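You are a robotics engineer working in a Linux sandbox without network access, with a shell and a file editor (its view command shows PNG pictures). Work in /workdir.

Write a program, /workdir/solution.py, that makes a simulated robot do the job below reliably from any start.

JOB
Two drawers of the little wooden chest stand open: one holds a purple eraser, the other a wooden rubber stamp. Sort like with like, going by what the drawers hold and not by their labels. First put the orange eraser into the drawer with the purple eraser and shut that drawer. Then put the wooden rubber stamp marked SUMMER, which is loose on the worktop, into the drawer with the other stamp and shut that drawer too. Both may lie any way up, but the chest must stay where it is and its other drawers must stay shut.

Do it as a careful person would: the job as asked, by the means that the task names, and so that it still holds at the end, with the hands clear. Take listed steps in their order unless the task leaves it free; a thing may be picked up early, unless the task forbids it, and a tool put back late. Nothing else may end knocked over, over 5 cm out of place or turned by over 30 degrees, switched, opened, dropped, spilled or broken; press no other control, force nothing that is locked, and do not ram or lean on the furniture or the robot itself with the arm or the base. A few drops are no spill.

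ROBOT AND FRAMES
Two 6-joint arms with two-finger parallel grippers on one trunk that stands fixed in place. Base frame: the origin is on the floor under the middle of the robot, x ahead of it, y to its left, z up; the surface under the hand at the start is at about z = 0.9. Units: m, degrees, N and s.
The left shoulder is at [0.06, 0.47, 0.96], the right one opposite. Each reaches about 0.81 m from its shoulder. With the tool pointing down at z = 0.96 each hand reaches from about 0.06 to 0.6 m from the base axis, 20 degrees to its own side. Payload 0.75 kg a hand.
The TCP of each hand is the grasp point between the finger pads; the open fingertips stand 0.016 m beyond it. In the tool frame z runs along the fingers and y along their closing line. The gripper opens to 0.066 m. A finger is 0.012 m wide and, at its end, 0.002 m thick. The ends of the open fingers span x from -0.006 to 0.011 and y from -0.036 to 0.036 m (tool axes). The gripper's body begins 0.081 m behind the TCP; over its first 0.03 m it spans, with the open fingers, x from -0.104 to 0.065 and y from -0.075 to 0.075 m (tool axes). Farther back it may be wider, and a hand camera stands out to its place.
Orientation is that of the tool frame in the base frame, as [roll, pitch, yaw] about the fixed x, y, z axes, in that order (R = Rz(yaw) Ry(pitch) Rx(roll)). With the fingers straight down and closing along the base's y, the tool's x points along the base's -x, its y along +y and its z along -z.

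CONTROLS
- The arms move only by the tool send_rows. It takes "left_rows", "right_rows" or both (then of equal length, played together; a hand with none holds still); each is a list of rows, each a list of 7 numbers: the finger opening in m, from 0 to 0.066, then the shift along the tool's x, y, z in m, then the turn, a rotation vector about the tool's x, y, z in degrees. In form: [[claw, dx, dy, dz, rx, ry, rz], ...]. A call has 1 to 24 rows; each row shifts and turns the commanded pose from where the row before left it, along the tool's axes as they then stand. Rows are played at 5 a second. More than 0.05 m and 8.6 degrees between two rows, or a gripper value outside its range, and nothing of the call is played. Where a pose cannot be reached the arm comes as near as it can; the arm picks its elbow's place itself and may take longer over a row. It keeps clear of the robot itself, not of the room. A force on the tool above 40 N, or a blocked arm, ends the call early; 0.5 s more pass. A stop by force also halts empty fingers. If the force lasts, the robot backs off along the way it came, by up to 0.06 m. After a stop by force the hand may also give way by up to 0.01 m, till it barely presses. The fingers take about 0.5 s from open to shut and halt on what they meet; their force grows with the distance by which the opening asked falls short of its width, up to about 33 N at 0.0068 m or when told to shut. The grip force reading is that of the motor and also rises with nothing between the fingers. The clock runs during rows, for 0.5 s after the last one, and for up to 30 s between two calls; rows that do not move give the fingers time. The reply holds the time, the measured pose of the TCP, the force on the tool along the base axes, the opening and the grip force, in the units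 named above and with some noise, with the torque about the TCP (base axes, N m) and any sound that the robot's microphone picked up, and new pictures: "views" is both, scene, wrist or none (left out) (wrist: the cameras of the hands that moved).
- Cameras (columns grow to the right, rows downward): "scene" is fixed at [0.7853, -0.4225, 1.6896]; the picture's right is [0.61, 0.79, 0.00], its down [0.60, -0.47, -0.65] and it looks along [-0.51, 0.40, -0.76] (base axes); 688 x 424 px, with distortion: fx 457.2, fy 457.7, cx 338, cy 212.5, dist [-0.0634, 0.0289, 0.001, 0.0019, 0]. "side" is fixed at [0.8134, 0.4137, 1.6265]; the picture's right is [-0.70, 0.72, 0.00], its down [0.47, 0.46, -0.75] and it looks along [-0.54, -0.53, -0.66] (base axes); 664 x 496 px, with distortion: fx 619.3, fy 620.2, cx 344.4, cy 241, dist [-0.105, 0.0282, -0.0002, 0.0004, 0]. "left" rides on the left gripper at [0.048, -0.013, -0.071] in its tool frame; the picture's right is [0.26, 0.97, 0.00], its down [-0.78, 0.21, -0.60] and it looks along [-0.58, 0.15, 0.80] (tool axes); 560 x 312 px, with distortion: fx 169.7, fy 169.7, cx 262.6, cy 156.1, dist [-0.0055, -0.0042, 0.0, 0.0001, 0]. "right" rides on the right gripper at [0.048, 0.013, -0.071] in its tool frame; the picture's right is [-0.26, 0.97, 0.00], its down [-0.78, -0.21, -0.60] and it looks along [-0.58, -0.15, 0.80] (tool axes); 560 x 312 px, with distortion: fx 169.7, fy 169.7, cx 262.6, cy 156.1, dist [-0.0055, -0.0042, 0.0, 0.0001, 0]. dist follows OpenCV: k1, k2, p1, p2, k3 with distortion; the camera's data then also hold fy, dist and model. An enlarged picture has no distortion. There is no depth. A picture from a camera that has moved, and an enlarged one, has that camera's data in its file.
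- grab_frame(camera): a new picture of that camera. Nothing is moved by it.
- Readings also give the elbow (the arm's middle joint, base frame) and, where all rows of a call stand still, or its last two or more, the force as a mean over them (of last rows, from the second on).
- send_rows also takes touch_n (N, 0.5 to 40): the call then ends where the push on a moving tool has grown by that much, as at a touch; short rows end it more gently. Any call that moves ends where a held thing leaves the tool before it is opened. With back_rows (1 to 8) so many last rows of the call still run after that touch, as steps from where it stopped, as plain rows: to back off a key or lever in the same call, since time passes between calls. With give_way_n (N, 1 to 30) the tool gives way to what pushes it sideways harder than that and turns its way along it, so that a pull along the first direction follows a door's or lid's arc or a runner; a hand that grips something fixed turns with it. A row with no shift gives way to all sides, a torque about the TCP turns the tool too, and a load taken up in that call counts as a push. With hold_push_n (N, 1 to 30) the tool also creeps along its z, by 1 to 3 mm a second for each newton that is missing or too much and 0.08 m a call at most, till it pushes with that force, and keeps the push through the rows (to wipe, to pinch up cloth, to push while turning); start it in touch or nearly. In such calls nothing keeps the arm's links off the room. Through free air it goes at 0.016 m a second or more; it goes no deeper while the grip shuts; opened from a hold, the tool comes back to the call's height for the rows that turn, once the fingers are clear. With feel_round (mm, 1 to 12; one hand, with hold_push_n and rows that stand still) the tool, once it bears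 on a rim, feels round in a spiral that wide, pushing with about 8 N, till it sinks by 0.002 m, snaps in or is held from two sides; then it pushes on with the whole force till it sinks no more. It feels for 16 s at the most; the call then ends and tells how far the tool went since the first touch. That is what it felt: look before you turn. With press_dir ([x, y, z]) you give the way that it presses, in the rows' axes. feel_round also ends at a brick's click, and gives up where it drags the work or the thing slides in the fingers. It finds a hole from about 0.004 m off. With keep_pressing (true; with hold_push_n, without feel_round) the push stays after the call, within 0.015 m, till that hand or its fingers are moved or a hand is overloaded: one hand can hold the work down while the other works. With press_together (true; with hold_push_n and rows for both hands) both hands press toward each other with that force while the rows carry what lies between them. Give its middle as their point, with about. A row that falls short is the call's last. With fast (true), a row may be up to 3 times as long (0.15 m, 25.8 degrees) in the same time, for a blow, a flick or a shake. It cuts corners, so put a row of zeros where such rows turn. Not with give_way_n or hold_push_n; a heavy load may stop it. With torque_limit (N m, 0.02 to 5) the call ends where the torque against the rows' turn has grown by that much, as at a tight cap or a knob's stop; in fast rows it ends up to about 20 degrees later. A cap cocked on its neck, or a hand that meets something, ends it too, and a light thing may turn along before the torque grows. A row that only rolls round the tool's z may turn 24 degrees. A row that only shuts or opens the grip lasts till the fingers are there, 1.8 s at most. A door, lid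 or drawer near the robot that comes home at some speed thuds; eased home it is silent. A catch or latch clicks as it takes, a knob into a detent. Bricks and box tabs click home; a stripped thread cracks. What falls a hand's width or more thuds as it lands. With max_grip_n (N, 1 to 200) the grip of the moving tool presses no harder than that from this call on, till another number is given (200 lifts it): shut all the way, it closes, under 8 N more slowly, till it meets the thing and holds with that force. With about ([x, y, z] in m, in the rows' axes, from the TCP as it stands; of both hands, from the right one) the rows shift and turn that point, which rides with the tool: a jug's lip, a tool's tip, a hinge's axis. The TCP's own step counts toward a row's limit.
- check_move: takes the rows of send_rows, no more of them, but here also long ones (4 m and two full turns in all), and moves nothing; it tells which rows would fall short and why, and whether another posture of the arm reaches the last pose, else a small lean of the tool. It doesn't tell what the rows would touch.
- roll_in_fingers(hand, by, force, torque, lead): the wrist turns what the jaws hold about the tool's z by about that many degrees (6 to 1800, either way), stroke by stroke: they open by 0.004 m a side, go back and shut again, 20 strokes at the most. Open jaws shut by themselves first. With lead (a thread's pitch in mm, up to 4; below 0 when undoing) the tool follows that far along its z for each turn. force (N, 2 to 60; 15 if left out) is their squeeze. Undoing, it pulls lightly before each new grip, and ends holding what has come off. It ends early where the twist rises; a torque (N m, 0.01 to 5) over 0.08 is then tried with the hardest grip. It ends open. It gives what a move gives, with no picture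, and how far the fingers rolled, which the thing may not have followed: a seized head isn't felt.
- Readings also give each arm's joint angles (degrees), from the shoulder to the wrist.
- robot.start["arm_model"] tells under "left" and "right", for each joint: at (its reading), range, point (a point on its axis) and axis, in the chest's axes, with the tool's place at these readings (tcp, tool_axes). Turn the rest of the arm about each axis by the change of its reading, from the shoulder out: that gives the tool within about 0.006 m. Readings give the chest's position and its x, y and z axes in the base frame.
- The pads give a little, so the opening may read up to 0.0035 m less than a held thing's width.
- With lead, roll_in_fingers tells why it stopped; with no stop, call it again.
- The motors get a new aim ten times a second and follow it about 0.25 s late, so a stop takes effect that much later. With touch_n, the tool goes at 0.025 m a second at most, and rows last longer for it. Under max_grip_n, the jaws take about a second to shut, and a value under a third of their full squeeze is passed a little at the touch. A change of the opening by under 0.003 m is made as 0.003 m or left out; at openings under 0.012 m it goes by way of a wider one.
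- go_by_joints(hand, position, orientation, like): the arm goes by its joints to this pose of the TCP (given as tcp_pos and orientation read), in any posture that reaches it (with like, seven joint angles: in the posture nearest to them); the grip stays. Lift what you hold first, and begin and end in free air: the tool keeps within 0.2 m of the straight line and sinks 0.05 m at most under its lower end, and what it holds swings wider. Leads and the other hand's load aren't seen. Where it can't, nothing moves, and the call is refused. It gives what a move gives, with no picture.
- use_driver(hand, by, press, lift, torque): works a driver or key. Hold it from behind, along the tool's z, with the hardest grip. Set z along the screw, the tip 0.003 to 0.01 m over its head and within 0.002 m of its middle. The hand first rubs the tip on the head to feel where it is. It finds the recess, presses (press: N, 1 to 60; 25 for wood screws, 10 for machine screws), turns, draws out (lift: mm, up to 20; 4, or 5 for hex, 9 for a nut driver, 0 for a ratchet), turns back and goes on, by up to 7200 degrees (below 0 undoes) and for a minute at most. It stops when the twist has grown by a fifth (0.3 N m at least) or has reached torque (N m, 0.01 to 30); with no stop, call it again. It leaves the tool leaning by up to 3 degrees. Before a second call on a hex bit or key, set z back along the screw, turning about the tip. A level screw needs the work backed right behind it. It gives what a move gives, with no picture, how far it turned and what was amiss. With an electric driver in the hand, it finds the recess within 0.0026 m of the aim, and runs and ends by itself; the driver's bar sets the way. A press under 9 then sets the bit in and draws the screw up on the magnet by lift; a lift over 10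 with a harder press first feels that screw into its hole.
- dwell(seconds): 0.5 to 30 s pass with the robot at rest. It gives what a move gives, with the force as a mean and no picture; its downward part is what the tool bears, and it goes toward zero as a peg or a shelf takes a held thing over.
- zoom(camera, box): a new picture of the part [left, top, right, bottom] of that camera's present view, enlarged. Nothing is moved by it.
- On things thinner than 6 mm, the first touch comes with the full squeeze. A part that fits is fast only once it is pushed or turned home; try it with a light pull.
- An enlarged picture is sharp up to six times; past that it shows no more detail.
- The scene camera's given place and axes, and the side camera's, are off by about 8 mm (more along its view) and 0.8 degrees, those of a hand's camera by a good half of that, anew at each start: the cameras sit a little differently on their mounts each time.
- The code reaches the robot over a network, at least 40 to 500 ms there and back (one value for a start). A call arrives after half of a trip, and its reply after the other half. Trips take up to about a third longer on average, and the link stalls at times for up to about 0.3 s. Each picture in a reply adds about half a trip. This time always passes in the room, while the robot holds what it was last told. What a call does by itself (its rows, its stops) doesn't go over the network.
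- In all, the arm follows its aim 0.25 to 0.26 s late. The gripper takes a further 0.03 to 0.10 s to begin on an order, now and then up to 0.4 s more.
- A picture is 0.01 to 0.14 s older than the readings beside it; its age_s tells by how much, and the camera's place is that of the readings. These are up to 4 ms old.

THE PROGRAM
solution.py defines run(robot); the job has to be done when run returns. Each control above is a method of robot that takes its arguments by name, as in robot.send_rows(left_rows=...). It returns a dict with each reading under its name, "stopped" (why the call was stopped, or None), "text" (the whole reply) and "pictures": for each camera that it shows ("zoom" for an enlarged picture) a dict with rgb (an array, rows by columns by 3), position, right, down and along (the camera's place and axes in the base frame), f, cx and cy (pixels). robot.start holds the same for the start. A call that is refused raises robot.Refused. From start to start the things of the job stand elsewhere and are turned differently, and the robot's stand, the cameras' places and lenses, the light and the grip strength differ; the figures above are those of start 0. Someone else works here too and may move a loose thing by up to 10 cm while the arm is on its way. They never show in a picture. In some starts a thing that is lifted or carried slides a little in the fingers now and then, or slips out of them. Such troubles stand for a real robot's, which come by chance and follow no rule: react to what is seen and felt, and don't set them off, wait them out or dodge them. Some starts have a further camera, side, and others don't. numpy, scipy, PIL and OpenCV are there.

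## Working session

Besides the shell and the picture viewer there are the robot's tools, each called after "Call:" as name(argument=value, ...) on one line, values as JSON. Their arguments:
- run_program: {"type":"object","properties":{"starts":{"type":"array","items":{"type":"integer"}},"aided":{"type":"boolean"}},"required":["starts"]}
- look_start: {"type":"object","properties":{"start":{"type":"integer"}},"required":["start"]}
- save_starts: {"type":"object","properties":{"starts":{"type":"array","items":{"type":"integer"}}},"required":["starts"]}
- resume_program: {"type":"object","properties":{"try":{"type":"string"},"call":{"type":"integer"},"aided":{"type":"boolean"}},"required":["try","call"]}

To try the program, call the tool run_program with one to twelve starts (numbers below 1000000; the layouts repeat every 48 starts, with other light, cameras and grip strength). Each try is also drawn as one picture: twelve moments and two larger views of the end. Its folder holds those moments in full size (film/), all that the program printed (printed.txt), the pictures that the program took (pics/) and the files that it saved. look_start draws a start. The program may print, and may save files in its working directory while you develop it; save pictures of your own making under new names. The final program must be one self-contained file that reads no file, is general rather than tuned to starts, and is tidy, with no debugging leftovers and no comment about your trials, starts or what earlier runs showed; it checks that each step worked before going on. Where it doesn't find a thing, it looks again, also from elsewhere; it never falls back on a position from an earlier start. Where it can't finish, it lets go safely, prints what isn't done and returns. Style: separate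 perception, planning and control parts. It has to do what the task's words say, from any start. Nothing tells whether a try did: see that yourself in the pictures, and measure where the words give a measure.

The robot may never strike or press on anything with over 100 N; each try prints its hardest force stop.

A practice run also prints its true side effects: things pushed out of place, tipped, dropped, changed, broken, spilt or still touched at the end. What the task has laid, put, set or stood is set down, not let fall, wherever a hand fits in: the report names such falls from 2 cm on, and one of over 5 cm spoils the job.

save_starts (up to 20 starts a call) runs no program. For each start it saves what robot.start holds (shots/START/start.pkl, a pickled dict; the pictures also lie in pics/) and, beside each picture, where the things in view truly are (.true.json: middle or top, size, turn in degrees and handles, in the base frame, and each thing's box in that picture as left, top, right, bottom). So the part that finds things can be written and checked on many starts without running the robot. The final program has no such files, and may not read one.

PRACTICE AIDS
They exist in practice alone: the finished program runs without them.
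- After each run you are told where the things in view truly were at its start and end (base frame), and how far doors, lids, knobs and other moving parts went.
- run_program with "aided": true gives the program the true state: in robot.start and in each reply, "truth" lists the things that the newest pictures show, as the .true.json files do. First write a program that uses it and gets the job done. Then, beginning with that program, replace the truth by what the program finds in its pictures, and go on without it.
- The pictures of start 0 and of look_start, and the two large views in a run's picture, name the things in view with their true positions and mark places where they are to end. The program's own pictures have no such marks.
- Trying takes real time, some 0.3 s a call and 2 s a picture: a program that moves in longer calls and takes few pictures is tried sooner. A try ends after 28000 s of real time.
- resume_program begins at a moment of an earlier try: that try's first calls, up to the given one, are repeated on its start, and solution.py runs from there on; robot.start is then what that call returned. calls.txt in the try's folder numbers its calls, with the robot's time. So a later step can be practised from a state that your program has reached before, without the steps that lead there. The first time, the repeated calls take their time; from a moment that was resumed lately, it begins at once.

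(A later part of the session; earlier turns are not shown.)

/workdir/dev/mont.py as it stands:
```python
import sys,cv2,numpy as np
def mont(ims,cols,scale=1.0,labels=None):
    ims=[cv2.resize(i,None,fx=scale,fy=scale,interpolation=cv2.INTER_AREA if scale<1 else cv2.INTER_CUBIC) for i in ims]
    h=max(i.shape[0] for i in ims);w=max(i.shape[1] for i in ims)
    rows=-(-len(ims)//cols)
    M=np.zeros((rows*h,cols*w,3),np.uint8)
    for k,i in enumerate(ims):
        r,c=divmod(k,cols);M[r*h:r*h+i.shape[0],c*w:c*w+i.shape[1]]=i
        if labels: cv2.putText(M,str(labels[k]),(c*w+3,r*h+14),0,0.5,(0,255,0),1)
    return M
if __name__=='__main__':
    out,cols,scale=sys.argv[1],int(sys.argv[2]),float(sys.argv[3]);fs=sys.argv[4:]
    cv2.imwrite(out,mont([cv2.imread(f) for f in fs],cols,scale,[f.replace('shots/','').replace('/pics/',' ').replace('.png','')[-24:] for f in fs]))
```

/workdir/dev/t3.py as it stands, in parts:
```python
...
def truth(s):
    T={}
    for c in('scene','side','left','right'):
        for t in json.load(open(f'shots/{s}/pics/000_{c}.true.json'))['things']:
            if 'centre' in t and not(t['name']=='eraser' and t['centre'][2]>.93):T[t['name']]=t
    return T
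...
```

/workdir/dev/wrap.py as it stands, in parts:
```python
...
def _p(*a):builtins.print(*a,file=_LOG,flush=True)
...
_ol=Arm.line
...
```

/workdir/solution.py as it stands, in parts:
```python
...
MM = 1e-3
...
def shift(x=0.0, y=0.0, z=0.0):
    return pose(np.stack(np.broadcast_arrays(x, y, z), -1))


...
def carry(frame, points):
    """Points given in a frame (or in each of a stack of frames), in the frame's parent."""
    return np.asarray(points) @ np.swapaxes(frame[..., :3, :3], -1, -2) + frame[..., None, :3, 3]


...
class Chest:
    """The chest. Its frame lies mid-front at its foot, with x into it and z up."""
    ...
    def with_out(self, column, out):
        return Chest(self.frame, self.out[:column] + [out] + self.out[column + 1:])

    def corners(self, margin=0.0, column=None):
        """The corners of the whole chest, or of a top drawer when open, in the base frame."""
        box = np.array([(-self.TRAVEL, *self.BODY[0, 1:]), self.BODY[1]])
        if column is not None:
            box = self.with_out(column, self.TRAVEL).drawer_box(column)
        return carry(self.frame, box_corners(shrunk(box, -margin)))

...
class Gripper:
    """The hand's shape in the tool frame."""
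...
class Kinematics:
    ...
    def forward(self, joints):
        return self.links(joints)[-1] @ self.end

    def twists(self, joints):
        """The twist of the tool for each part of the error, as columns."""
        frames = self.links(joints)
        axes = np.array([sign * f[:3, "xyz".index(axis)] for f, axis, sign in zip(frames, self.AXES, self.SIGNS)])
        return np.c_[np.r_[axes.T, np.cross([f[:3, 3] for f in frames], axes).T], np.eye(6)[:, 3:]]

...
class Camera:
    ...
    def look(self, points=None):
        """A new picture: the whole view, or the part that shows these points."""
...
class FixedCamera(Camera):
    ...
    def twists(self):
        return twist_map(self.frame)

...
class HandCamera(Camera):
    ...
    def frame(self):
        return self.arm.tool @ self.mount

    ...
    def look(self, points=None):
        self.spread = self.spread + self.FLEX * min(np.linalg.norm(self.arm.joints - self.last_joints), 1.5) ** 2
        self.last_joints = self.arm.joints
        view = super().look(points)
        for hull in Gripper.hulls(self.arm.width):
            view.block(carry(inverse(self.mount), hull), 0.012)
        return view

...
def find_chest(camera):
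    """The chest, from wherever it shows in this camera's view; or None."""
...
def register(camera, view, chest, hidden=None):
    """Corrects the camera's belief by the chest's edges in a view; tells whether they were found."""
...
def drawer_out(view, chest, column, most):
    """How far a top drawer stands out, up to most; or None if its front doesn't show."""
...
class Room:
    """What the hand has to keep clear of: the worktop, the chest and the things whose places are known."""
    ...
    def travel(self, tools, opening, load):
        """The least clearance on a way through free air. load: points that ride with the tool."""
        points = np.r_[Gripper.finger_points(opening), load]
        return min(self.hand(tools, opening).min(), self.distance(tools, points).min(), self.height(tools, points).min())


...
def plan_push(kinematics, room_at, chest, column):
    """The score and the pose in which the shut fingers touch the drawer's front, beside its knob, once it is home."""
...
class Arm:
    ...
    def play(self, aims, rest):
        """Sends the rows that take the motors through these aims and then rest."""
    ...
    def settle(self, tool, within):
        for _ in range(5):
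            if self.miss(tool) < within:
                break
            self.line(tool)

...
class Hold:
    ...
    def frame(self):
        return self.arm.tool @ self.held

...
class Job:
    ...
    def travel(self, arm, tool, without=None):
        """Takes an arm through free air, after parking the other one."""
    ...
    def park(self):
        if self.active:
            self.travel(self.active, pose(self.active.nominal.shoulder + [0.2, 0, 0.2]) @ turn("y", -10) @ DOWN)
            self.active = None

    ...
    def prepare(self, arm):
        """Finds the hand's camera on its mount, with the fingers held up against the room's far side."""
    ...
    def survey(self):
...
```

```bash
cd /workdir/runs/012_start0 && sed -n '22,84p' log.txt | cut -c1-200; python ../../dev/mont.py /tmp/a.png 3 1 $(ls f0*.jpg | sed -n '19,27p')
```

```text
  [21] fit_thing right f9 sh 0.76 n 134 su 1.2 corr [0.1 4.1 2.7] 2.7 -> [ 448.3 -298.3  905.6] rpy[ 0. -0. -8.] ERR [ 3.1 -1.1 -0.4] yaw1 T(0)
    [22] line e[-0.4  2.6 -2.4] F[2. 2. 7.] w40.0 b103
    [23] line e[-0.4  1.4 -2.4] F[ 7.  6. -3.] w40.0 b103
    [24] line e[ 0.   0.2 -2.9] F[12. 10.  0.] w40.0 b103
  [25] fit_thing right f10 sh 0.73 n 128 su 0.6 corr [ 0.4 -0.6 -0.1] 0.5 -> [ 448.3 -298.2  905.6] rpy[ 0. -0. -8.] ERR [ 3.1 -1.  -0.4] yaw1 T(0)
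    [26] line e[-1.7 -1.6 -1.7] F[-9. -2.  5.] w40.0 b103
    [27] line e[-1.6 -1.6 -1.9] F[-12.  -2.   5.] w40.0 b103
    [28] line e[-1.1 -0.8 -1.9] F[-8. -6.  1.] w40.0 b103
    [29] line e[-0.6 -0.1 -1. ] F[ 7.  4. -5.] w40.0 b103
    [31] line e[-0.3 -0.3 -2.3] F[ 3. -0. -9.] w20.9 b103
    [32] line e[-0.7  0.5 -0.1] F[  1.  -0. -11.] w20.9 b102
[32] put_in purple eraser
  [33] find_held right f11 sh 0.76 n 92 su 0.7 -> [ 8.1  0.1 11.1] rpy[ 179.  -29. -179.] ERR [ 3.6 -1.5  0. ] yaw1 T(0)
  plan_release -0.9 [-36.1 -78.7  39.2  -0.2  -0.2   4. ]
  [35] register right f12 sh 0.81 n 92 su 0.8 corr [-4.3  1.6 -2.2] 1.0 -> True
    [36] line e[-0.2 -1.4 -3.2] F[-23. -22. -11.] w20.9 b26
  [37] find_held right f13 sh 0.66 n 82 su 1.2 -> [ 7.3 -0.5 12.6] rpy[-179.  -28.  180.] ERR [ 2.3  2.4 -0.9] yaw-0 T(0)
  [38] register right f14 sh 0.86 n 230 su 0.7 corr [-0.2 -1.4 -0.2] 0.3 -> True
    [39] line e[ 0.4 -0.1 -0.3] F[-23. -24. -11.] w20.9 b25
  [40] find_held right f15 sh 0.70 n 85 su 0.5 -> [ 7.3 -0.5 12.8] rpy[-179.  -28.  180.] ERR [ 1.5  0.2 -0.8] yaw0 T(1)
  [41] register right f16 sh 0.82 n 201 su 0.9 corr [ 0.1  0.1 -0.1] 0.1 -> True
    [42] line e[  0.4  -1.  -11.1] F[26. 24.  8.] w20.9 b30
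  [43] register right f17 sh 0.80 n 160 su 0.5 corr [-0.5  0.   0.3] 0.0 -> True
    [44] line e[-1.   0.4 -7.5] F[20. 18.  4.] w20.9 b30
    [45] line e[-0.4 -0.1 -3.1] F[20. 23.  6.] w20.9 b31
    [46] line e[-0.6 -0.6 -2. ] F[-11. -11.  -4.] w20.9 b31
    [47] line e[ 0.8 -0.3  0.8] F[-22. -22. -11.] w20.9 b29
    [48] line e[ 0.3 -0.5 -1.6] F[27. 25.  8.] w20.9 b33
  [49] register right f18 sh 0.78 n 154 su 0.7 corr [ 0.4 -0.  -0.1] 0.1 -> True
    [50] line e[ 0.2 -0.5 -0.7] F[24. 24.  6.] w20.9 b33
[50] let_go 0.0260
    [52] line e[-1.6  0.6  0.4] F[-23. -23. -12.] w25.9 b25
[52] lies_in_drawer orange eraser purple eraser
  [54] register right f19 sh 0.84 n 279 su 0.5 corr [-0.3  0.2  0.9] 0.2 -> True
  [54] fit_thing right f20 sh 0.93 n 49 su 2.5 corr [0. 0. 0.] 0.0 -> [501.7 -28.5 962.1] rpy[-0. -0. 57.] ERR [ 2.  -0.2 -1.9] yaw-0 T(0)
>> Done: put the orange eraser with the purple eraser
[54] shut 0 0
  plan_push 5.7 [-17.7 -97.3  83.4] rpy[180. -55. -13.]
  plan_push 6.0 [-17.2 -98.4  84.2] rpy[-136.  -37.  -58.]
  [57] register right f21 sh 0.75 n 286 su 0.5 corr [ 0.3 -0.2 -0.9] 0.5 -> True
  [57] drawer_out   -> 0.0750 T[75, 75, 0] chest[0.6, 0.05, 0.952]
    [58] line e[1.6 4.5 3.7] F[-4. -5.  2.] w0.0 b69
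    [59] line e[ 0.1 -0.2  2.3] F[10. 19. -2.] w0.0 b70
    [60] line e[-0.7  0.5  1.7] F[-15. -17.  -0.] w0.0 b62
  [61] register right f22 sh 0.33 n 85 su 4.3 corr [0. 0. 0.] 0.0 -> False
>> Trying again: the drawer's front doesn't show well.
    [62] line e[1.8 0.6 2.9] F[11. 17. -2.] w0.0 b72
[63] shut 1 0
  plan_push 5.7 [-13.9 -95.9  88.3] rpy[-138.   40. -140.]
  plan_push 6.0 [-17.2 -98.4  84.2] rpy[-136.  -37.  -58.]
  [65] register right f23 sh 0.35 n 107 su 2.4 corr [0. 0. 0.] 0.0 -> False
>> Trying again: the drawer's front doesn't show well.
[66] shut 2 0
  plan_push 5.7 [-13.9 -95.9  88.3] rpy[-138.   40. -140.]
  plan_push 6.0 [-17.2 -98.4  84.2] rpy[-136.  -37.  -58.]
  [68] register right f24 sh 0.31 n 94 su 2.3 corr [0. 0. 0.] 0.0 -> False
>> Trying again: the drawer's front doesn't show well.
[69] shut 3 0
  plan_push 5.7 [-13.9 -95.9  88.3] rpy[-138.   40. -140.]
  plan_push 6.0 [-17.2 -98.4  84.2] rpy[-136.  -37.  -58.]
  [71] register right f25 sh 0.33 n 100 su 3.2 corr [0. 0. 0.] 0.0 -> False
>> Trying again: the drawer's front doesn't show well.
[72] shut 4 0
```

View /tmp/a.png

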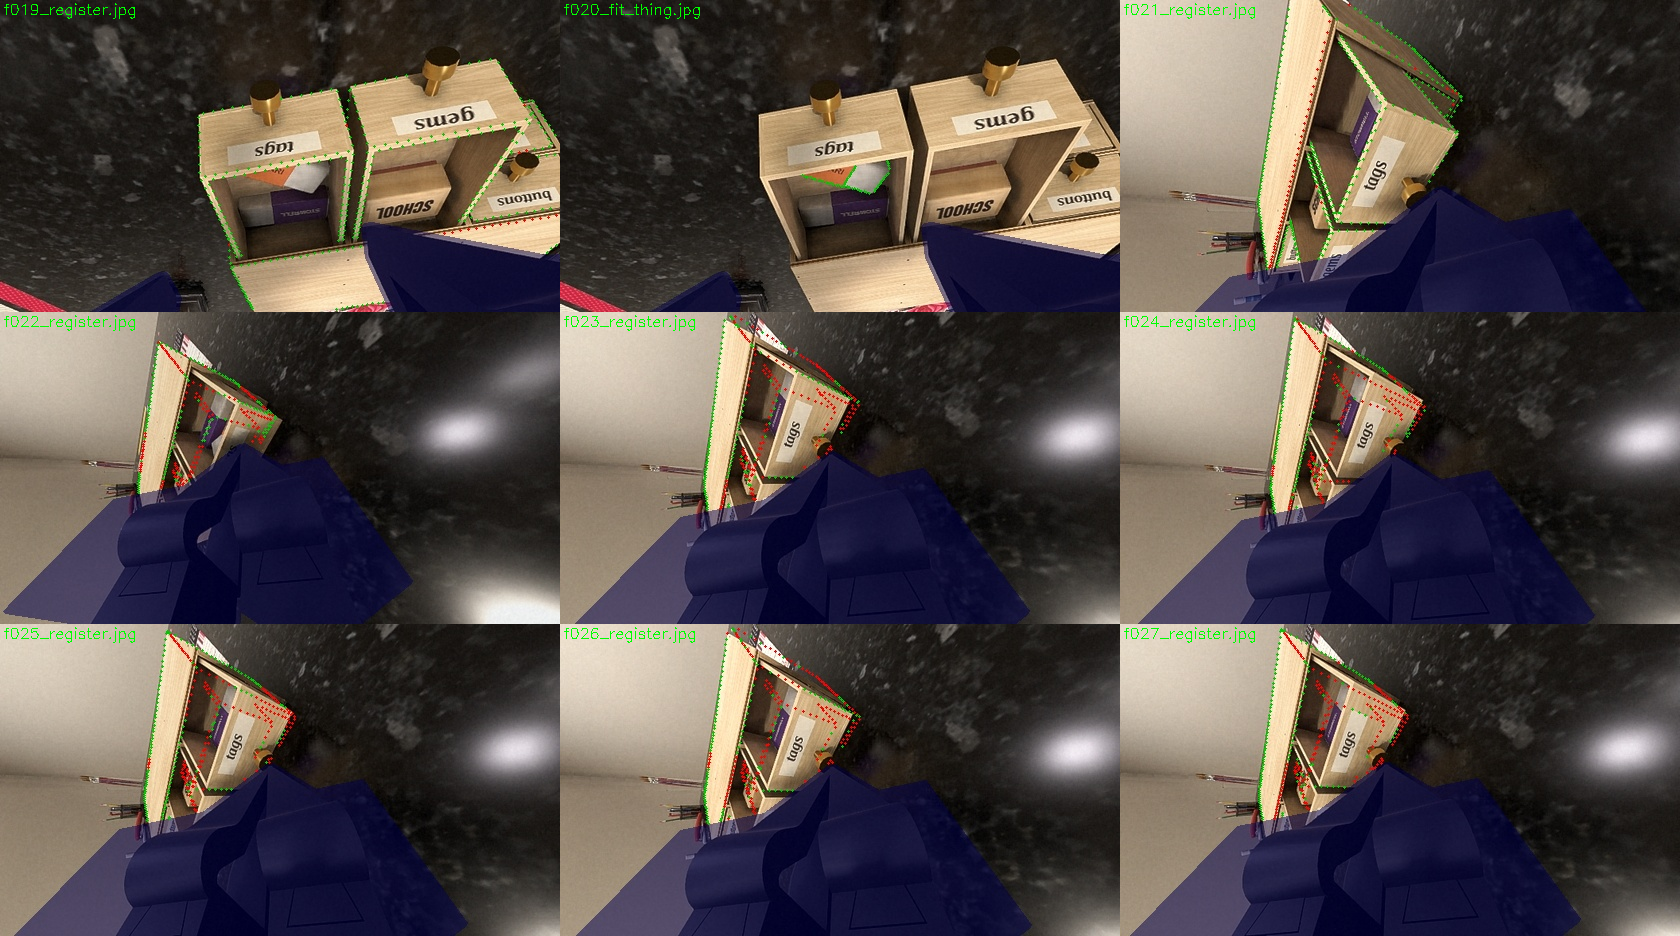

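```bash
cd /workdir && cat > dev/x_push.py <<'E'

def _tr():
    c=_R.truth['trim chest'];d=[round(t['now']*1000,1) for n,t in sorted(((n,t) for n,t in _R.truth.items() if 'now' in t and t['centre'][2]>.95),key=lambda p:p[1]['centre'][1])]
    return f"{d} chest {c['centre']} yaw {c['yaw']} tilt {c['tilt']}"
def _tau(arm):
    r=arm.reply;T=arm.nominal.forward(arm.joints);F=np.array(r[arm.hand+'_force']);M=np.array(r[arm.hand+'_torque'])+np.cross(T[:3,3],F)
    return arm.nominal.twists(arm.joints)[:,:6].T@np.r_[M,F]
def _jrun(self):
    for arm in self.arms.values():self.prepare(arm)
    self.survey();self.places={}
    for column in (1,0):
        room_at=lambda out:Room(self.chest.with_out(column,out))
        plans={arm:plan_push(arm.kinematics,room_at,self.chest,column) for arm in self.arms.values()}
        arm=max(plans,key=lambda arm:plans[arm][0]);camera=self.cameras[arm.hand];P=plans[arm][1]
        tip=carry(P,Gripper.TIP[None])[0];P=shift(0,Chest.COLUMNS[column]+(0.0 if column else 0.0)-tip[1],Chest.KNOB_Z-tip[2])@shift(-.014)@P
        tool=lambda out:self.chest.frame@shift(-out)@P
        arm.opening=0;self.travel(arm,tool(.105));register(camera,camera.look(self.chest.corners(.03)),self.chest)
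        arm.settle(tool(.1),1.5*MM)
        for out in (.094,.088,.082,.076,.070,.064,.058):
            _ol(arm,tool(out),.003);arm.play([],3)
            J=arm.nominal.twists(arm.joints)[:,:6];p=carry(arm.tool,Gripper.TIP[None])[0];lev=J[3]+np.cross(J[:3].T,p)[:,0]
            _p(f'X c{column} {arm.hand} out{out*1000:.0f} e{(p-carry(tool(out),Gripper.TIP[None])[0])*1000} tau/lever',(_tau(arm)/lev)[[0,1,2,4]],_tr())
        _p('X lever',lev*1000)
        _ol(arm,tool(.11));camera.look();_p('X end',_tr())
        self.chest.out[column]=drawer_out(camera.look(self.chest.corners(.03)),self.chest,column,.08) or .07
        self.park();self.chest.frame=(find_chest(self.fixed[0]) or self.chest).frame
Job.run=_jrun
E
cat parts/*.py dev/wrap.py dev/x_push.py > solution.py; python -m py_compile solution.py
```

```text
(no output)
```

Call:
run_program(starts=[0,15,2], aided=true)

```text
start 0: the program ran to its end; ended at 102 s after 66 calls; force stops 0; side effects: none; picture: runs/013_start0/film.png
truly, at the start (base frame, m): eraser middle [0.448, -0.297, 0.906], turned -9.0 degrees; inside of the tags drawer top [0.521, -0.029, 0.958], turned -90.0 degrees; tags drawer middle [0.518, -0.029, 0.97], slid to 0.075 (shut 0.0, open 0.075); summer stamp middle [0.321, 0.223, 0.913], turned 38.0 degrees; inside of the gems drawer top [0.521, 0.05, 0.958], turned -90.0 degrees; gems drawer middle [0.518, 0.05, 0.97], slid to 0.075 (shut 0.0, open 0.075); school stamp middle [0.54, 0.05, 0.971], turned -90.0 degrees; eraser middle [0.54, -0.028, 0.964], turned -90.0 degrees; buttons drawer middle [0.593, 0.129, 0.97], slid to 0.0 (shut 0.0, open 0.075); trim chest middle [0.6, 0.05, 0.952], turned -90.0 degrees; studs drawer middle [0.593, 0.129, 0.92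], slid to 0.0 (shut 0.0, open 0.075); foam square middle [0.558, 0.306, 0.901], turned -90.0 degrees
truly, at the end (base frame, m): eraser middle [0.448, -0.297, 0.906], turned -9.0 degrees; inside of the tags drawer top [0.55, -0.021, 0.958], turned -89.0 degrees; tags drawer middle [0.547, -0.021, 0.97], slid to 0.0733 (shut 0.0, open 0.075); summer stamp middle [0.321, 0.223, 0.913], turned 38.0 degrees; inside of the gems drawer top [0.547, 0.058, 0.958], turned -89.0 degrees; gems drawer middle [0.545, 0.058, 0.97], slid to 0.0745 (shut 0.0, open 0.075); foam square middle [0.533, 0.406, 0.901], turned -90.0 degrees; foam square middle [0.533, 0.393, 0.901], turned -90.0 degrees; foam square middle [0.533, 0.381, 0.901], turned -90.0 degrees; foam square middle [0.533, 0.368, 0.901], turned -90.0 degrees; foam square middle [0.545, 0.406, 0.901], turned -90.0 degrees; foam square middle [0.545, 0.393, 0.901], turned -90.0 degrees; foam square middle [0.545, 0.381, 0.901], turned -90.0 degrees; foam square middle [0.545, 0.368, 0.901], turned -90.0 degrees; foam square middle [0.558, 0.406, 0.901], turned -90.0 degrees; foam square middle [0.545, 0.356, 0.901], turned -90.0 degrees
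truly, parts that move: tags drawer slides from 0 (shut) to 75 (open) mm: 75 at the start, 73.3 to 75 on the way, 73.3 at the end; gems drawer slides from 0 (shut) to 75 (open) mm: 75 at the start, 74.5 to 75 on the way, 74.5 at the end; buttons drawer slides from 0 (shut) to 75 (open) mm: 0 at the start, 0 to 0 on the way, 0 at the end; studs drawer slides from 0 (shut) to 75 (open) mm: 0 at the start, 0 to 0 on the way, 0 at the end; top middle drawer unit drawer slides from 0 (shut) to 475 (open) mm: 0 at the start, 0 to 0 on the way, 0 at the end; spares drawer slides from 0 (shut) to 75 (open) mm: 0 at the start, 0 to 0 on the way, 0 at the end; scraps drawer slides from 0 (shut) to 75 (open) mm: 0 at the start, 0 to 0 on the way, 0 at the end
cpu 11 calls 66

start 15: the program ran to its end; ended at 117 s after 64 calls; force stops 0; side effects: none; picture: runs/013_start15/film.png
truly, at the start (base frame, m): eraser middle [0.473, 0.286, 0.906], turned -39.0 degrees; inside of the tags drawer top [0.521, 0.471, 0.958], turned -90.0 degrees; tags drawer middle [0.518, 0.471, 0.97], slid to 0.075 (shut 0.0, open 0.075); summer stamp middle [0.364, 0.708, 0.913], turned 74.0 degrees; inside of the gems drawer top [0.521, 0.55, 0.958], turned -90.0 degrees; gems drawer middle [0.518, 0.55, 0.97], slid to 0.075 (shut 0.0, open 0.075); eraser middle [0.54, 0.472, 0.964], turned -90.0 degrees; school stamp middle [0.54, 0.55, 0.971], turned -90.0 degrees; scraps drawer middle [0.593, 0.471, 0.92], slid to 0.0 (shut 0.0, open 0.075); trim chest middle [0.6, 0.55, 0.952], turned -90.0 degrees
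truly, at the end (base frame, m): eraser middle [0.473, 0.286, 0.906], turned -39.0 degrees; inside of the tags drawer top [0.553, 0.478, 0.958], turned -91.0 degrees; tags drawer middle [0.55, 0.478, 0.97], slid to 0.0641 (shut 0.0, open 0.075); summer stamp middle [0.364, 0.708, 0.913], turned 74.0 degrees; inside of the gems drawer top [0.545, 0.557, 0.958], turned -91.0 degrees; gems drawer middle [0.542, 0.557, 0.97], slid to 0.0741 (shut 0.0, open 0.075); school stamp middle [0.565, 0.557, 0.971], turned -91.0 degrees; eraser middle [0.573, 0.479, 0.964], turned -91.0 degrees; scraps drawer middle [0.615, 0.477, 0.92], slid to 0.0 (shut 0.0, open 0.075); trim chest middle [0.623, 0.556, 0.952], turned -91.0 degrees; buttons drawer middle [0.618, 0.635, 0.97], slid to 0.0 (shut 0.0, open 0.075); spares drawer middle [0.616, 0.556, 0.92], slid to 0.0 (shut 0.0, open 0.075)
truly, parts that move: tags drawer slides from 0 (shut) to 75 (open) mm: 75 at the start, 64.1 to 75 on the way, 64.1 at the end; gems drawer slides from 0 (shut) to 75 (open) mm: 75 at the start, 74.1 to 75 on the way, 74.1 at the end; scraps drawer slides from 0 (shut) to 75 (open) mm: 0 at the start, 0 to 0 on the way, 0 at the end; buttons drawer slides from 0 (shut) to 75 (open) mm: 0 at the start, 0 to 0 on the way, 0 at the end; studs drawer slides from 0 (shut) to 75 (open) mm: 0 at the start, 0 to 0 on the way, 0 at the end; spares drawer slides from 0 (shut) to 75 (open) mm: 0 at the start, 0 to 0 on the way, 0 at the end
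cpu 12 calls 64

start 2: the program ran to its end; ended at 121 s after 72 calls; force stops 0; side effects: none; picture: runs/013_start2/film.png
truly, at the start (base frame, m): eraser middle [0.389, -0.231, 0.906], turned -40.0 degrees; inside of the tags drawer top [0.521, -0.079, 0.958], turned -90.0 degrees; tags drawer middle [0.518, -0.079, 0.97], slid to 0.075 (shut 0.0, open 0.075); summer stamp middle [0.349, 0.214, 0.913], turned -122.0 degrees; inside of the gems drawer top [0.521, 0.0, 0.958], turned -90.0 degrees; gems drawer middle [0.518, 0.0, 0.97], slid to 0.075 (shut 0.0, open 0.075); eraser middle [0.54, -0.078, 0.964], turned -90.0 degrees; school stamp middle [0.54, 0.0, 0.971], turned -90.0 degrees; buttons drawer middle [0.593, 0.079, 0.97], slid to 0.0 (shut 0.0, open 0.075); studs drawer middle [0.593, 0.079, 0.92], slid to 0.0 (shut 0.0, open 0.075); trim chest middle [0.6, 0.0, 0.952], turned -90.0 degrees; foam square middle [0.558, 0.257, 0.901], turned -90.0 degrees; foam square middle [0.545, 0.281, 0.901], turned -90.0 degrees; foam square middle [0.558, 0.269, 0.901], turned -90.0 degrees; foam square middle [0.57, 0.244, 0.901], turned -90.0 degrees; foam square middle [0.545, 0.294, 0.901], turned -90.0 degrees
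truly, at the end (base frame, m): eraser middle [0.389, -0.231, 0.906], turned -40.0 degrees; inside of the tags drawer top [0.537, -0.08, 0.958], turned -89.0 degrees; tags drawer middle [0.534, -0.08, 0.97], slid to 0.0748 (shut 0.0, open 0.075); summer stamp middle [0.349, 0.214, 0.913], turned -122.0 degrees; inside of the gems drawer top [0.543, -0.001, 0.958], turned -89.0 degrees; gems drawer middle [0.541, -0.001, 0.97], slid to 0.0666 (shut 0.0, open 0.075); foam square middle [0.533, 0.356, 0.901], turned -90.0 degrees; foam square middle [0.533, 0.343, 0.901], turned -90.0 degrees; foam square middle [0.533, 0.331, 0.901], turned -90.0 degrees; foam square middle [0.545, 0.356, 0.901], turned -90.0 degrees; foam square middle [0.545, 0.343, 0.901], turned -90.0 degrees; foam square middle [0.533, 0.319, 0.901], turned -90.0 degrees; foam square middle [0.545, 0.331, 0.901], turned -90.0 degrees; foam square middle [0.558, 0.356, 0.901], turned -90.0 degrees; foam square middle [0.558, 0.343, 0.901], turned -90.0 degrees; foam square middle [0.545, 0.319, 0.901], turned -90.0 degrees
truly, parts that move: tags drawer slides from 0 (shut) to 75 (open) mm: 75 at the start, 74.8 to 75 on the way, 74.8 at the end; gems drawer slides from 0 (shut) to 75 (open) mm: 75 at the start, 66.6 to 75 on the way, 66.6 at the end; buttons drawer slides from 0 (shut) to 75 (open) mm: 0 at the start, 0 to 0 on the way, 0 at the end; studs drawer slides from 0 (shut) to 75 (open) mm: 0 at the start, 0 to 0 on the way, 0 at the end; spares drawer slides from 0 (shut) to 75 (open) mm: 0 at the start, 0 to 0 on the way, 0 at the end; top middle drawer unit drawer slides from 0 (shut) to 475 (open) mm: 0 at the start, 0 to 0 on the way, 0 at the end; scraps drawer slides from 0 (shut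) to 75 (open) mm: 0 at the start, 0 to 0 on the way, 0 at the end; second middle drawer unit drawer slides from 0 (shut) to 475 (open) mm: 0 at the start, 0 to 0 on the way, 0 at the end
cpu 11 calls 72
```

```bash
cd /workdir && for d in runs/013_*; do echo $d; grep '^X' $d/log.txt; done
```

```text
runs/013_start0
X c1 left out94 e[ 1.5 -0.5 -6.6] tau/lever [  3.4 -93.  -32.2 497. ] [75.0, 75.0, 0.0] chest [0.6, 0.05, 0.952] yaw -90.0 tilt 0
X c1 left out88 e[ 0.8 -2.6  0.6] tau/lever [  0.1 813.7 -27.7  33.9] [75.0, 75.0, 0.0] chest [0.6, 0.05, 0.952] yaw -90.0 tilt 0
X c1 left out82 e[-1.2 -1.9 -5.6] tau/lever [  -1.6 -509.7    0.8  182.6] [75.0, 75.0, 0.0] chest [0.6, 0.05, 0.952] yaw -90.0 tilt 0
X c1 left out76 e[-4.2 -4.4  1. ] tau/lever [  -4.9  670.1  -20.6 -131. ] [75.0, 74.9, 0.0] chest [0.6, 0.05, 0.952] yaw -90.0 tilt 0
X c1 left out70 e[-0.  -1.2 -2.4] tau/lever [   2.4  -84.   -31.7 2606.8] [75.0, 74.7, 0.0] chest [0.604, 0.053, 0.952] yaw -92.0 tilt 0
X c1 left out64 e[-0.1  1.2 -0.8] tau/lever [    2.2   -96.4   -33.7 -1135.4] [75.0, 74.6, 0.0] chest [0.608, 0.054, 0.952] yaw -93.0 tilt 0
X c1 left out58 e[0.3 1.8 0.7] tau/lever [   1.8   17.6  -32.8 -558. ] [75.0, 74.5, 0.0] chest [0.61, 0.054, 0.952] yaw -94.0 tilt 0
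X lever [ 418.5   -5.1 -104.7  106.6   -5.     2.7]
X end [75.0, 74.5, 0.0] chest [0.61, 0.054, 0.952] yaw -94.0 tilt 0
X c0 right out94 e[-0.9  0.9 -6.2] tau/lever [   5.7   82.2  -50.  -400.5] [75.0, 74.5, 0.0] chest [0.61, 0.054, 0.952] yaw -94.0 tilt 0
X c0 right out88 e[-0.5  1.5  1.3] tau/lever [  0.1 782.2 -32.8 -43.6] [75.0, 74.5, 0.0] chest [0.61, 0.054, 0.952] yaw -94.0 tilt 0
X c0 right out82 e[-0.9  0.6 -2.9] tau/lever [   3.8   27.9  -48.3 -283.7] [75.0, 74.5, 0.0] chest [0.61, 0.054, 0.952] yaw -94.0 tilt 0
X c0 right out76 e[-2.2  2.6 -0.6] tau/lever [   3.5  -32.6  -51.4 -291.3] [74.9, 74.5, 0.0] chest [0.613, 0.055, 0.952] yaw -93.0 tilt 0
X c0 right out70 e[1.2 2.3 2.1] tau/lever [  -1.6 -524.1   11.5  -52.6] [74.7, 74.5, -0.0] chest [0.618, 0.057, 0.952] yaw -92.0 tilt 0
X c0 right out64 e[-3.6  2.   2.1] tau/lever [   1.4 -197.1  -31.8 -175.1] [74.6, 74.5, 0.0] chest [0.619, 0.057, 0.952] yaw -92.0 tilt 0
X c0 right out58 e[1.4 0.  1.3] tau/lever [   2.7 -177.5  -42.2 -206.4] [73.3, 74.5, 0.0] chest [0.626, 0.059, 0.952] yaw -89.0 tilt 0
X lever [-455.5   -5.3  -87.7 -106.5  -19.2    4.4]
X end [73.3, 74.5, 0.0] chest [0.626, 0.059, 0.952] yaw -89.0 tilt 0
runs/013_start15
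X c1 left out94 e[-0.6 -0.1 -1.1] tau/lever [   9.3  -57.2  -10.4 -103. ] [75.0, 75.0, 0.0] chest [0.6, 0.55, 0.952] yaw -90.0 tilt 0
X c1 left out88 e[ 0.3  0.2 -0.3] tau/lever [ 10.2 -39.5 -10.8 -90.3] [75.0, 75.0, 0.0] chest [0.6, 0.55, 0.952] yaw -90.0 tilt 0
X c1 left out82 e[-0.1  0.1 -0.6] tau/lever [  9.3 -91.3 -12.3 -96.7] [75.0, 74.9, 0.0] chest [0.6, 0.55, 0.952] yaw -90.0 tilt 0
X c1 left out76 e[ 0.4 -0.4 -0.4] tau/lever [  5.2 -36.9 -13.6 -73. ] [75.0, 74.8, 0.0] chest [0.605, 0.551, 0.952] yaw -92.0 tilt 0
X c1 left out70 e[-0.1 -0.4 -0.8] tau/lever [ 15.   14.3 -15.4 -96.1] [75.0, 74.7, 0.0] chest [0.607, 0.552, 0.952] yaw -93.0 tilt 0
X c1 left out64 e[-0.1  0.9 -0.6] tau/lever [  2.7 -70.1 -11.7 -71.6] [75.0, 74.6, 0.0] chest [0.612, 0.553, 0.952] yaw -94.0 tilt 0
X c1 left out58 e[-1.1 -0.4 -1. ] tau/lever [  4.3 -43.8 -14.6 -72.1] [75.0, 74.2, 0.0] chest [0.614, 0.553, 0.952] yaw -94.0 tilt 0
X lever [ -75.2   -8.1 -268.1  -63.9  -14.5   -3. ]
X end [75.0, 74.2, 0.0] chest [0.614, 0.553, 0.952] yaw -94.0 tilt 0
X c0 left out94 e[1.  0.6 1.2] tau/lever [ 55.   10.  -12.3 -22.8] [75.0, 74.2, 0.0] chest [0.614, 0.553, 0.952] yaw -94.0 tilt 0
X c0 left out88 e[ 0.5  0.2 -0.5] tau/lever [ 94.4 -52.6  -9.6 -24.4] [75.0, 74.2, 0.0] chest [0.614, 0.553, 0.952] yaw -94.0 tilt 0
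X c0 left out82 e[ 0.5 -0.4  1.3] tau/lever [ 38.8 -17.7 -12.7 -23.2] [75.0, 74.2, 0.0] chest [0.614, 0.553, 0.952] yaw -94.0 tilt 0
X c0 left out76 e[ 0.7 -1.8  2.3] tau/lever [ 62.3 -92.3 -11.8 -29.4] [74.8, 74.2, -0.0] chest [0.617, 0.554, 0.952] yaw -93.0 tilt 0
X c0 left out70 e[ 0.2 -1.7  2.6] tau/lever [120.1 -87.2 -10.7 -30.8] [74.4, 74.2, 0.0] chest [0.621, 0.555, 0.952] yaw -92.0 tilt 0
X c0 left out64 e[ 0.8 -1.2  2.8] tau/lever [ 162.2 -151.9   -8.4  -37.1] [70.5, 74.2, 0.0] chest [0.622, 0.556, 0.952] yaw -91.0 tilt 0
X c0 left out58 e[ 1.4 -1.   2.6] tau/lever [ 128.  -230.5   -4.1  -35.3] [64.2, 74.2, 0.0] chest [0.622, 0.556, 0.952] yaw -91.0 tilt 0
X lever [  -8.9  -12.2 -282.3  -60.5  -42.2   -0.9]
X end [64.1, 74.1, 0.0] chest [0.623, 0.556, 0.952] yaw -91.0 tilt 0
runs/013_start2
X c1 left out94 e[ 0.3 -0.7 -6.8] tau/lever [  5.1  67.2 -47.2 227.9] [75.0, 75.0, 0.0] chest [0.6, 0.0, 0.952] yaw -90.0 tilt 0
X c1 left out88 e[ 0.3 -0.4 -0.2] tau/lever [  -0.4 1028.4  -30.2    2.5] [75.0, 75.0, 0.0] chest [0.6, 0.0, 0.952] yaw -90.0 tilt 0
X c1 left out82 e[-1.   1.1 -1.3] tau/lever [  4.1 -92.2 -42.6 269.7] [75.0, 75.0, 0.0] chest [0.6, 0.0, 0.952] yaw -90.0 tilt 0
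X c1 left out76 e[-4.2 -3.4 -2.3] tau/lever [  1.2 -11.5 -42.5 248.3] [75.0, 74.1, 0.0] chest [0.6, 0.0, 0.952] yaw -90.0 tilt 0
X c1 left out70 e[-1.8 -1.8 -2.3] tau/lever [  -0.4 -101.2  -25.5  220. ] [75.0, 73.3, 0.0] chest [0.603, 0.002, 0.952] yaw -91.0 tilt 0
X c1 left out64 e[ 0.7 -1.  -1. ] tau/lever [  2.  165.1 -47.9 480.2] [75.0, 70.2, 0.0] chest [0.605, 0.003, 0.952] yaw -92.0 tilt 0
X c1 left out58 e[-0.5 -0.2 -1.2] tau/lever [  2.4  -7.9 -42.3 623.8] [75.0, 66.6, 0.0] chest [0.606, 0.003, 0.952] yaw -93.0 tilt 0
X lever [480.3  -3.8 -86.2 103.1   5.5  -5.9]
X end [75.0, 66.6, 0.0] chest [0.606, 0.003, 0.952] yaw -93.0 tilt 0
X c0 right out94 e[ 0.7 -0.8  0.4] tau/lever [  -2.3  731.8  -17.5 -292.1] [75.0, 66.6, 0.0] chest [0.606, 0.003, 0.952] yaw -93.0 tilt 0
X c0 right out88 e[-0.2  0.1 -2.1] tau/lever [    5.3   -63.8   -29.2 -5715. ] [75.0, 66.6, 0.0] chest [0.606, 0.003, 0.952] yaw -93.0 tilt 0
X c0 right out82 e[-0.5  1.  -1.2] tau/lever [    1.8   -22.5   -27.5 -3687.6] [75.0, 66.6, 0.0] chest [0.606, 0.003, 0.952] yaw -93.0 tilt 0
X c0 right out76 e[-2.8  2.3 -1.2] tau/lever [    2.    -64.7   -25.  -1837.2] [74.9, 66.6, 0.0] chest [0.607, 0.003, 0.952] yaw -92.0 tilt 0
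X c0 right out70 e[-0.7 -0.1 -0.8] tau/lever [   1.3  -61.9  -22.  -496.3] [74.9, 66.6, 0.0] chest [0.611, 0.002, 0.952] yaw -90.0 tilt 0
X c0 right out64 e[ 1.4 -0.4  1.3] tau/lever [   2.6   11.6  -29.5 -394.9] [74.8, 66.6, 0.0] chest [0.613, 0.0, 0.952] yaw -89.0 tilt 0
X c0 right out58 e[ 0.2  0.5 -0.4] tau/lever [   0.7 -263.2  -11.3 -230.5] [74.8, 66.6, 0.0] chest [0.614, 0.0, 0.952] yaw -89.0 tilt 0
X lever [-390.3   -4.9 -118.1 -102.1   -7.1   -3. ]
X end [74.8, 66.6, 0.0] chest [0.614, 0.0, 0.952] yaw -89.0 tilt 0
```

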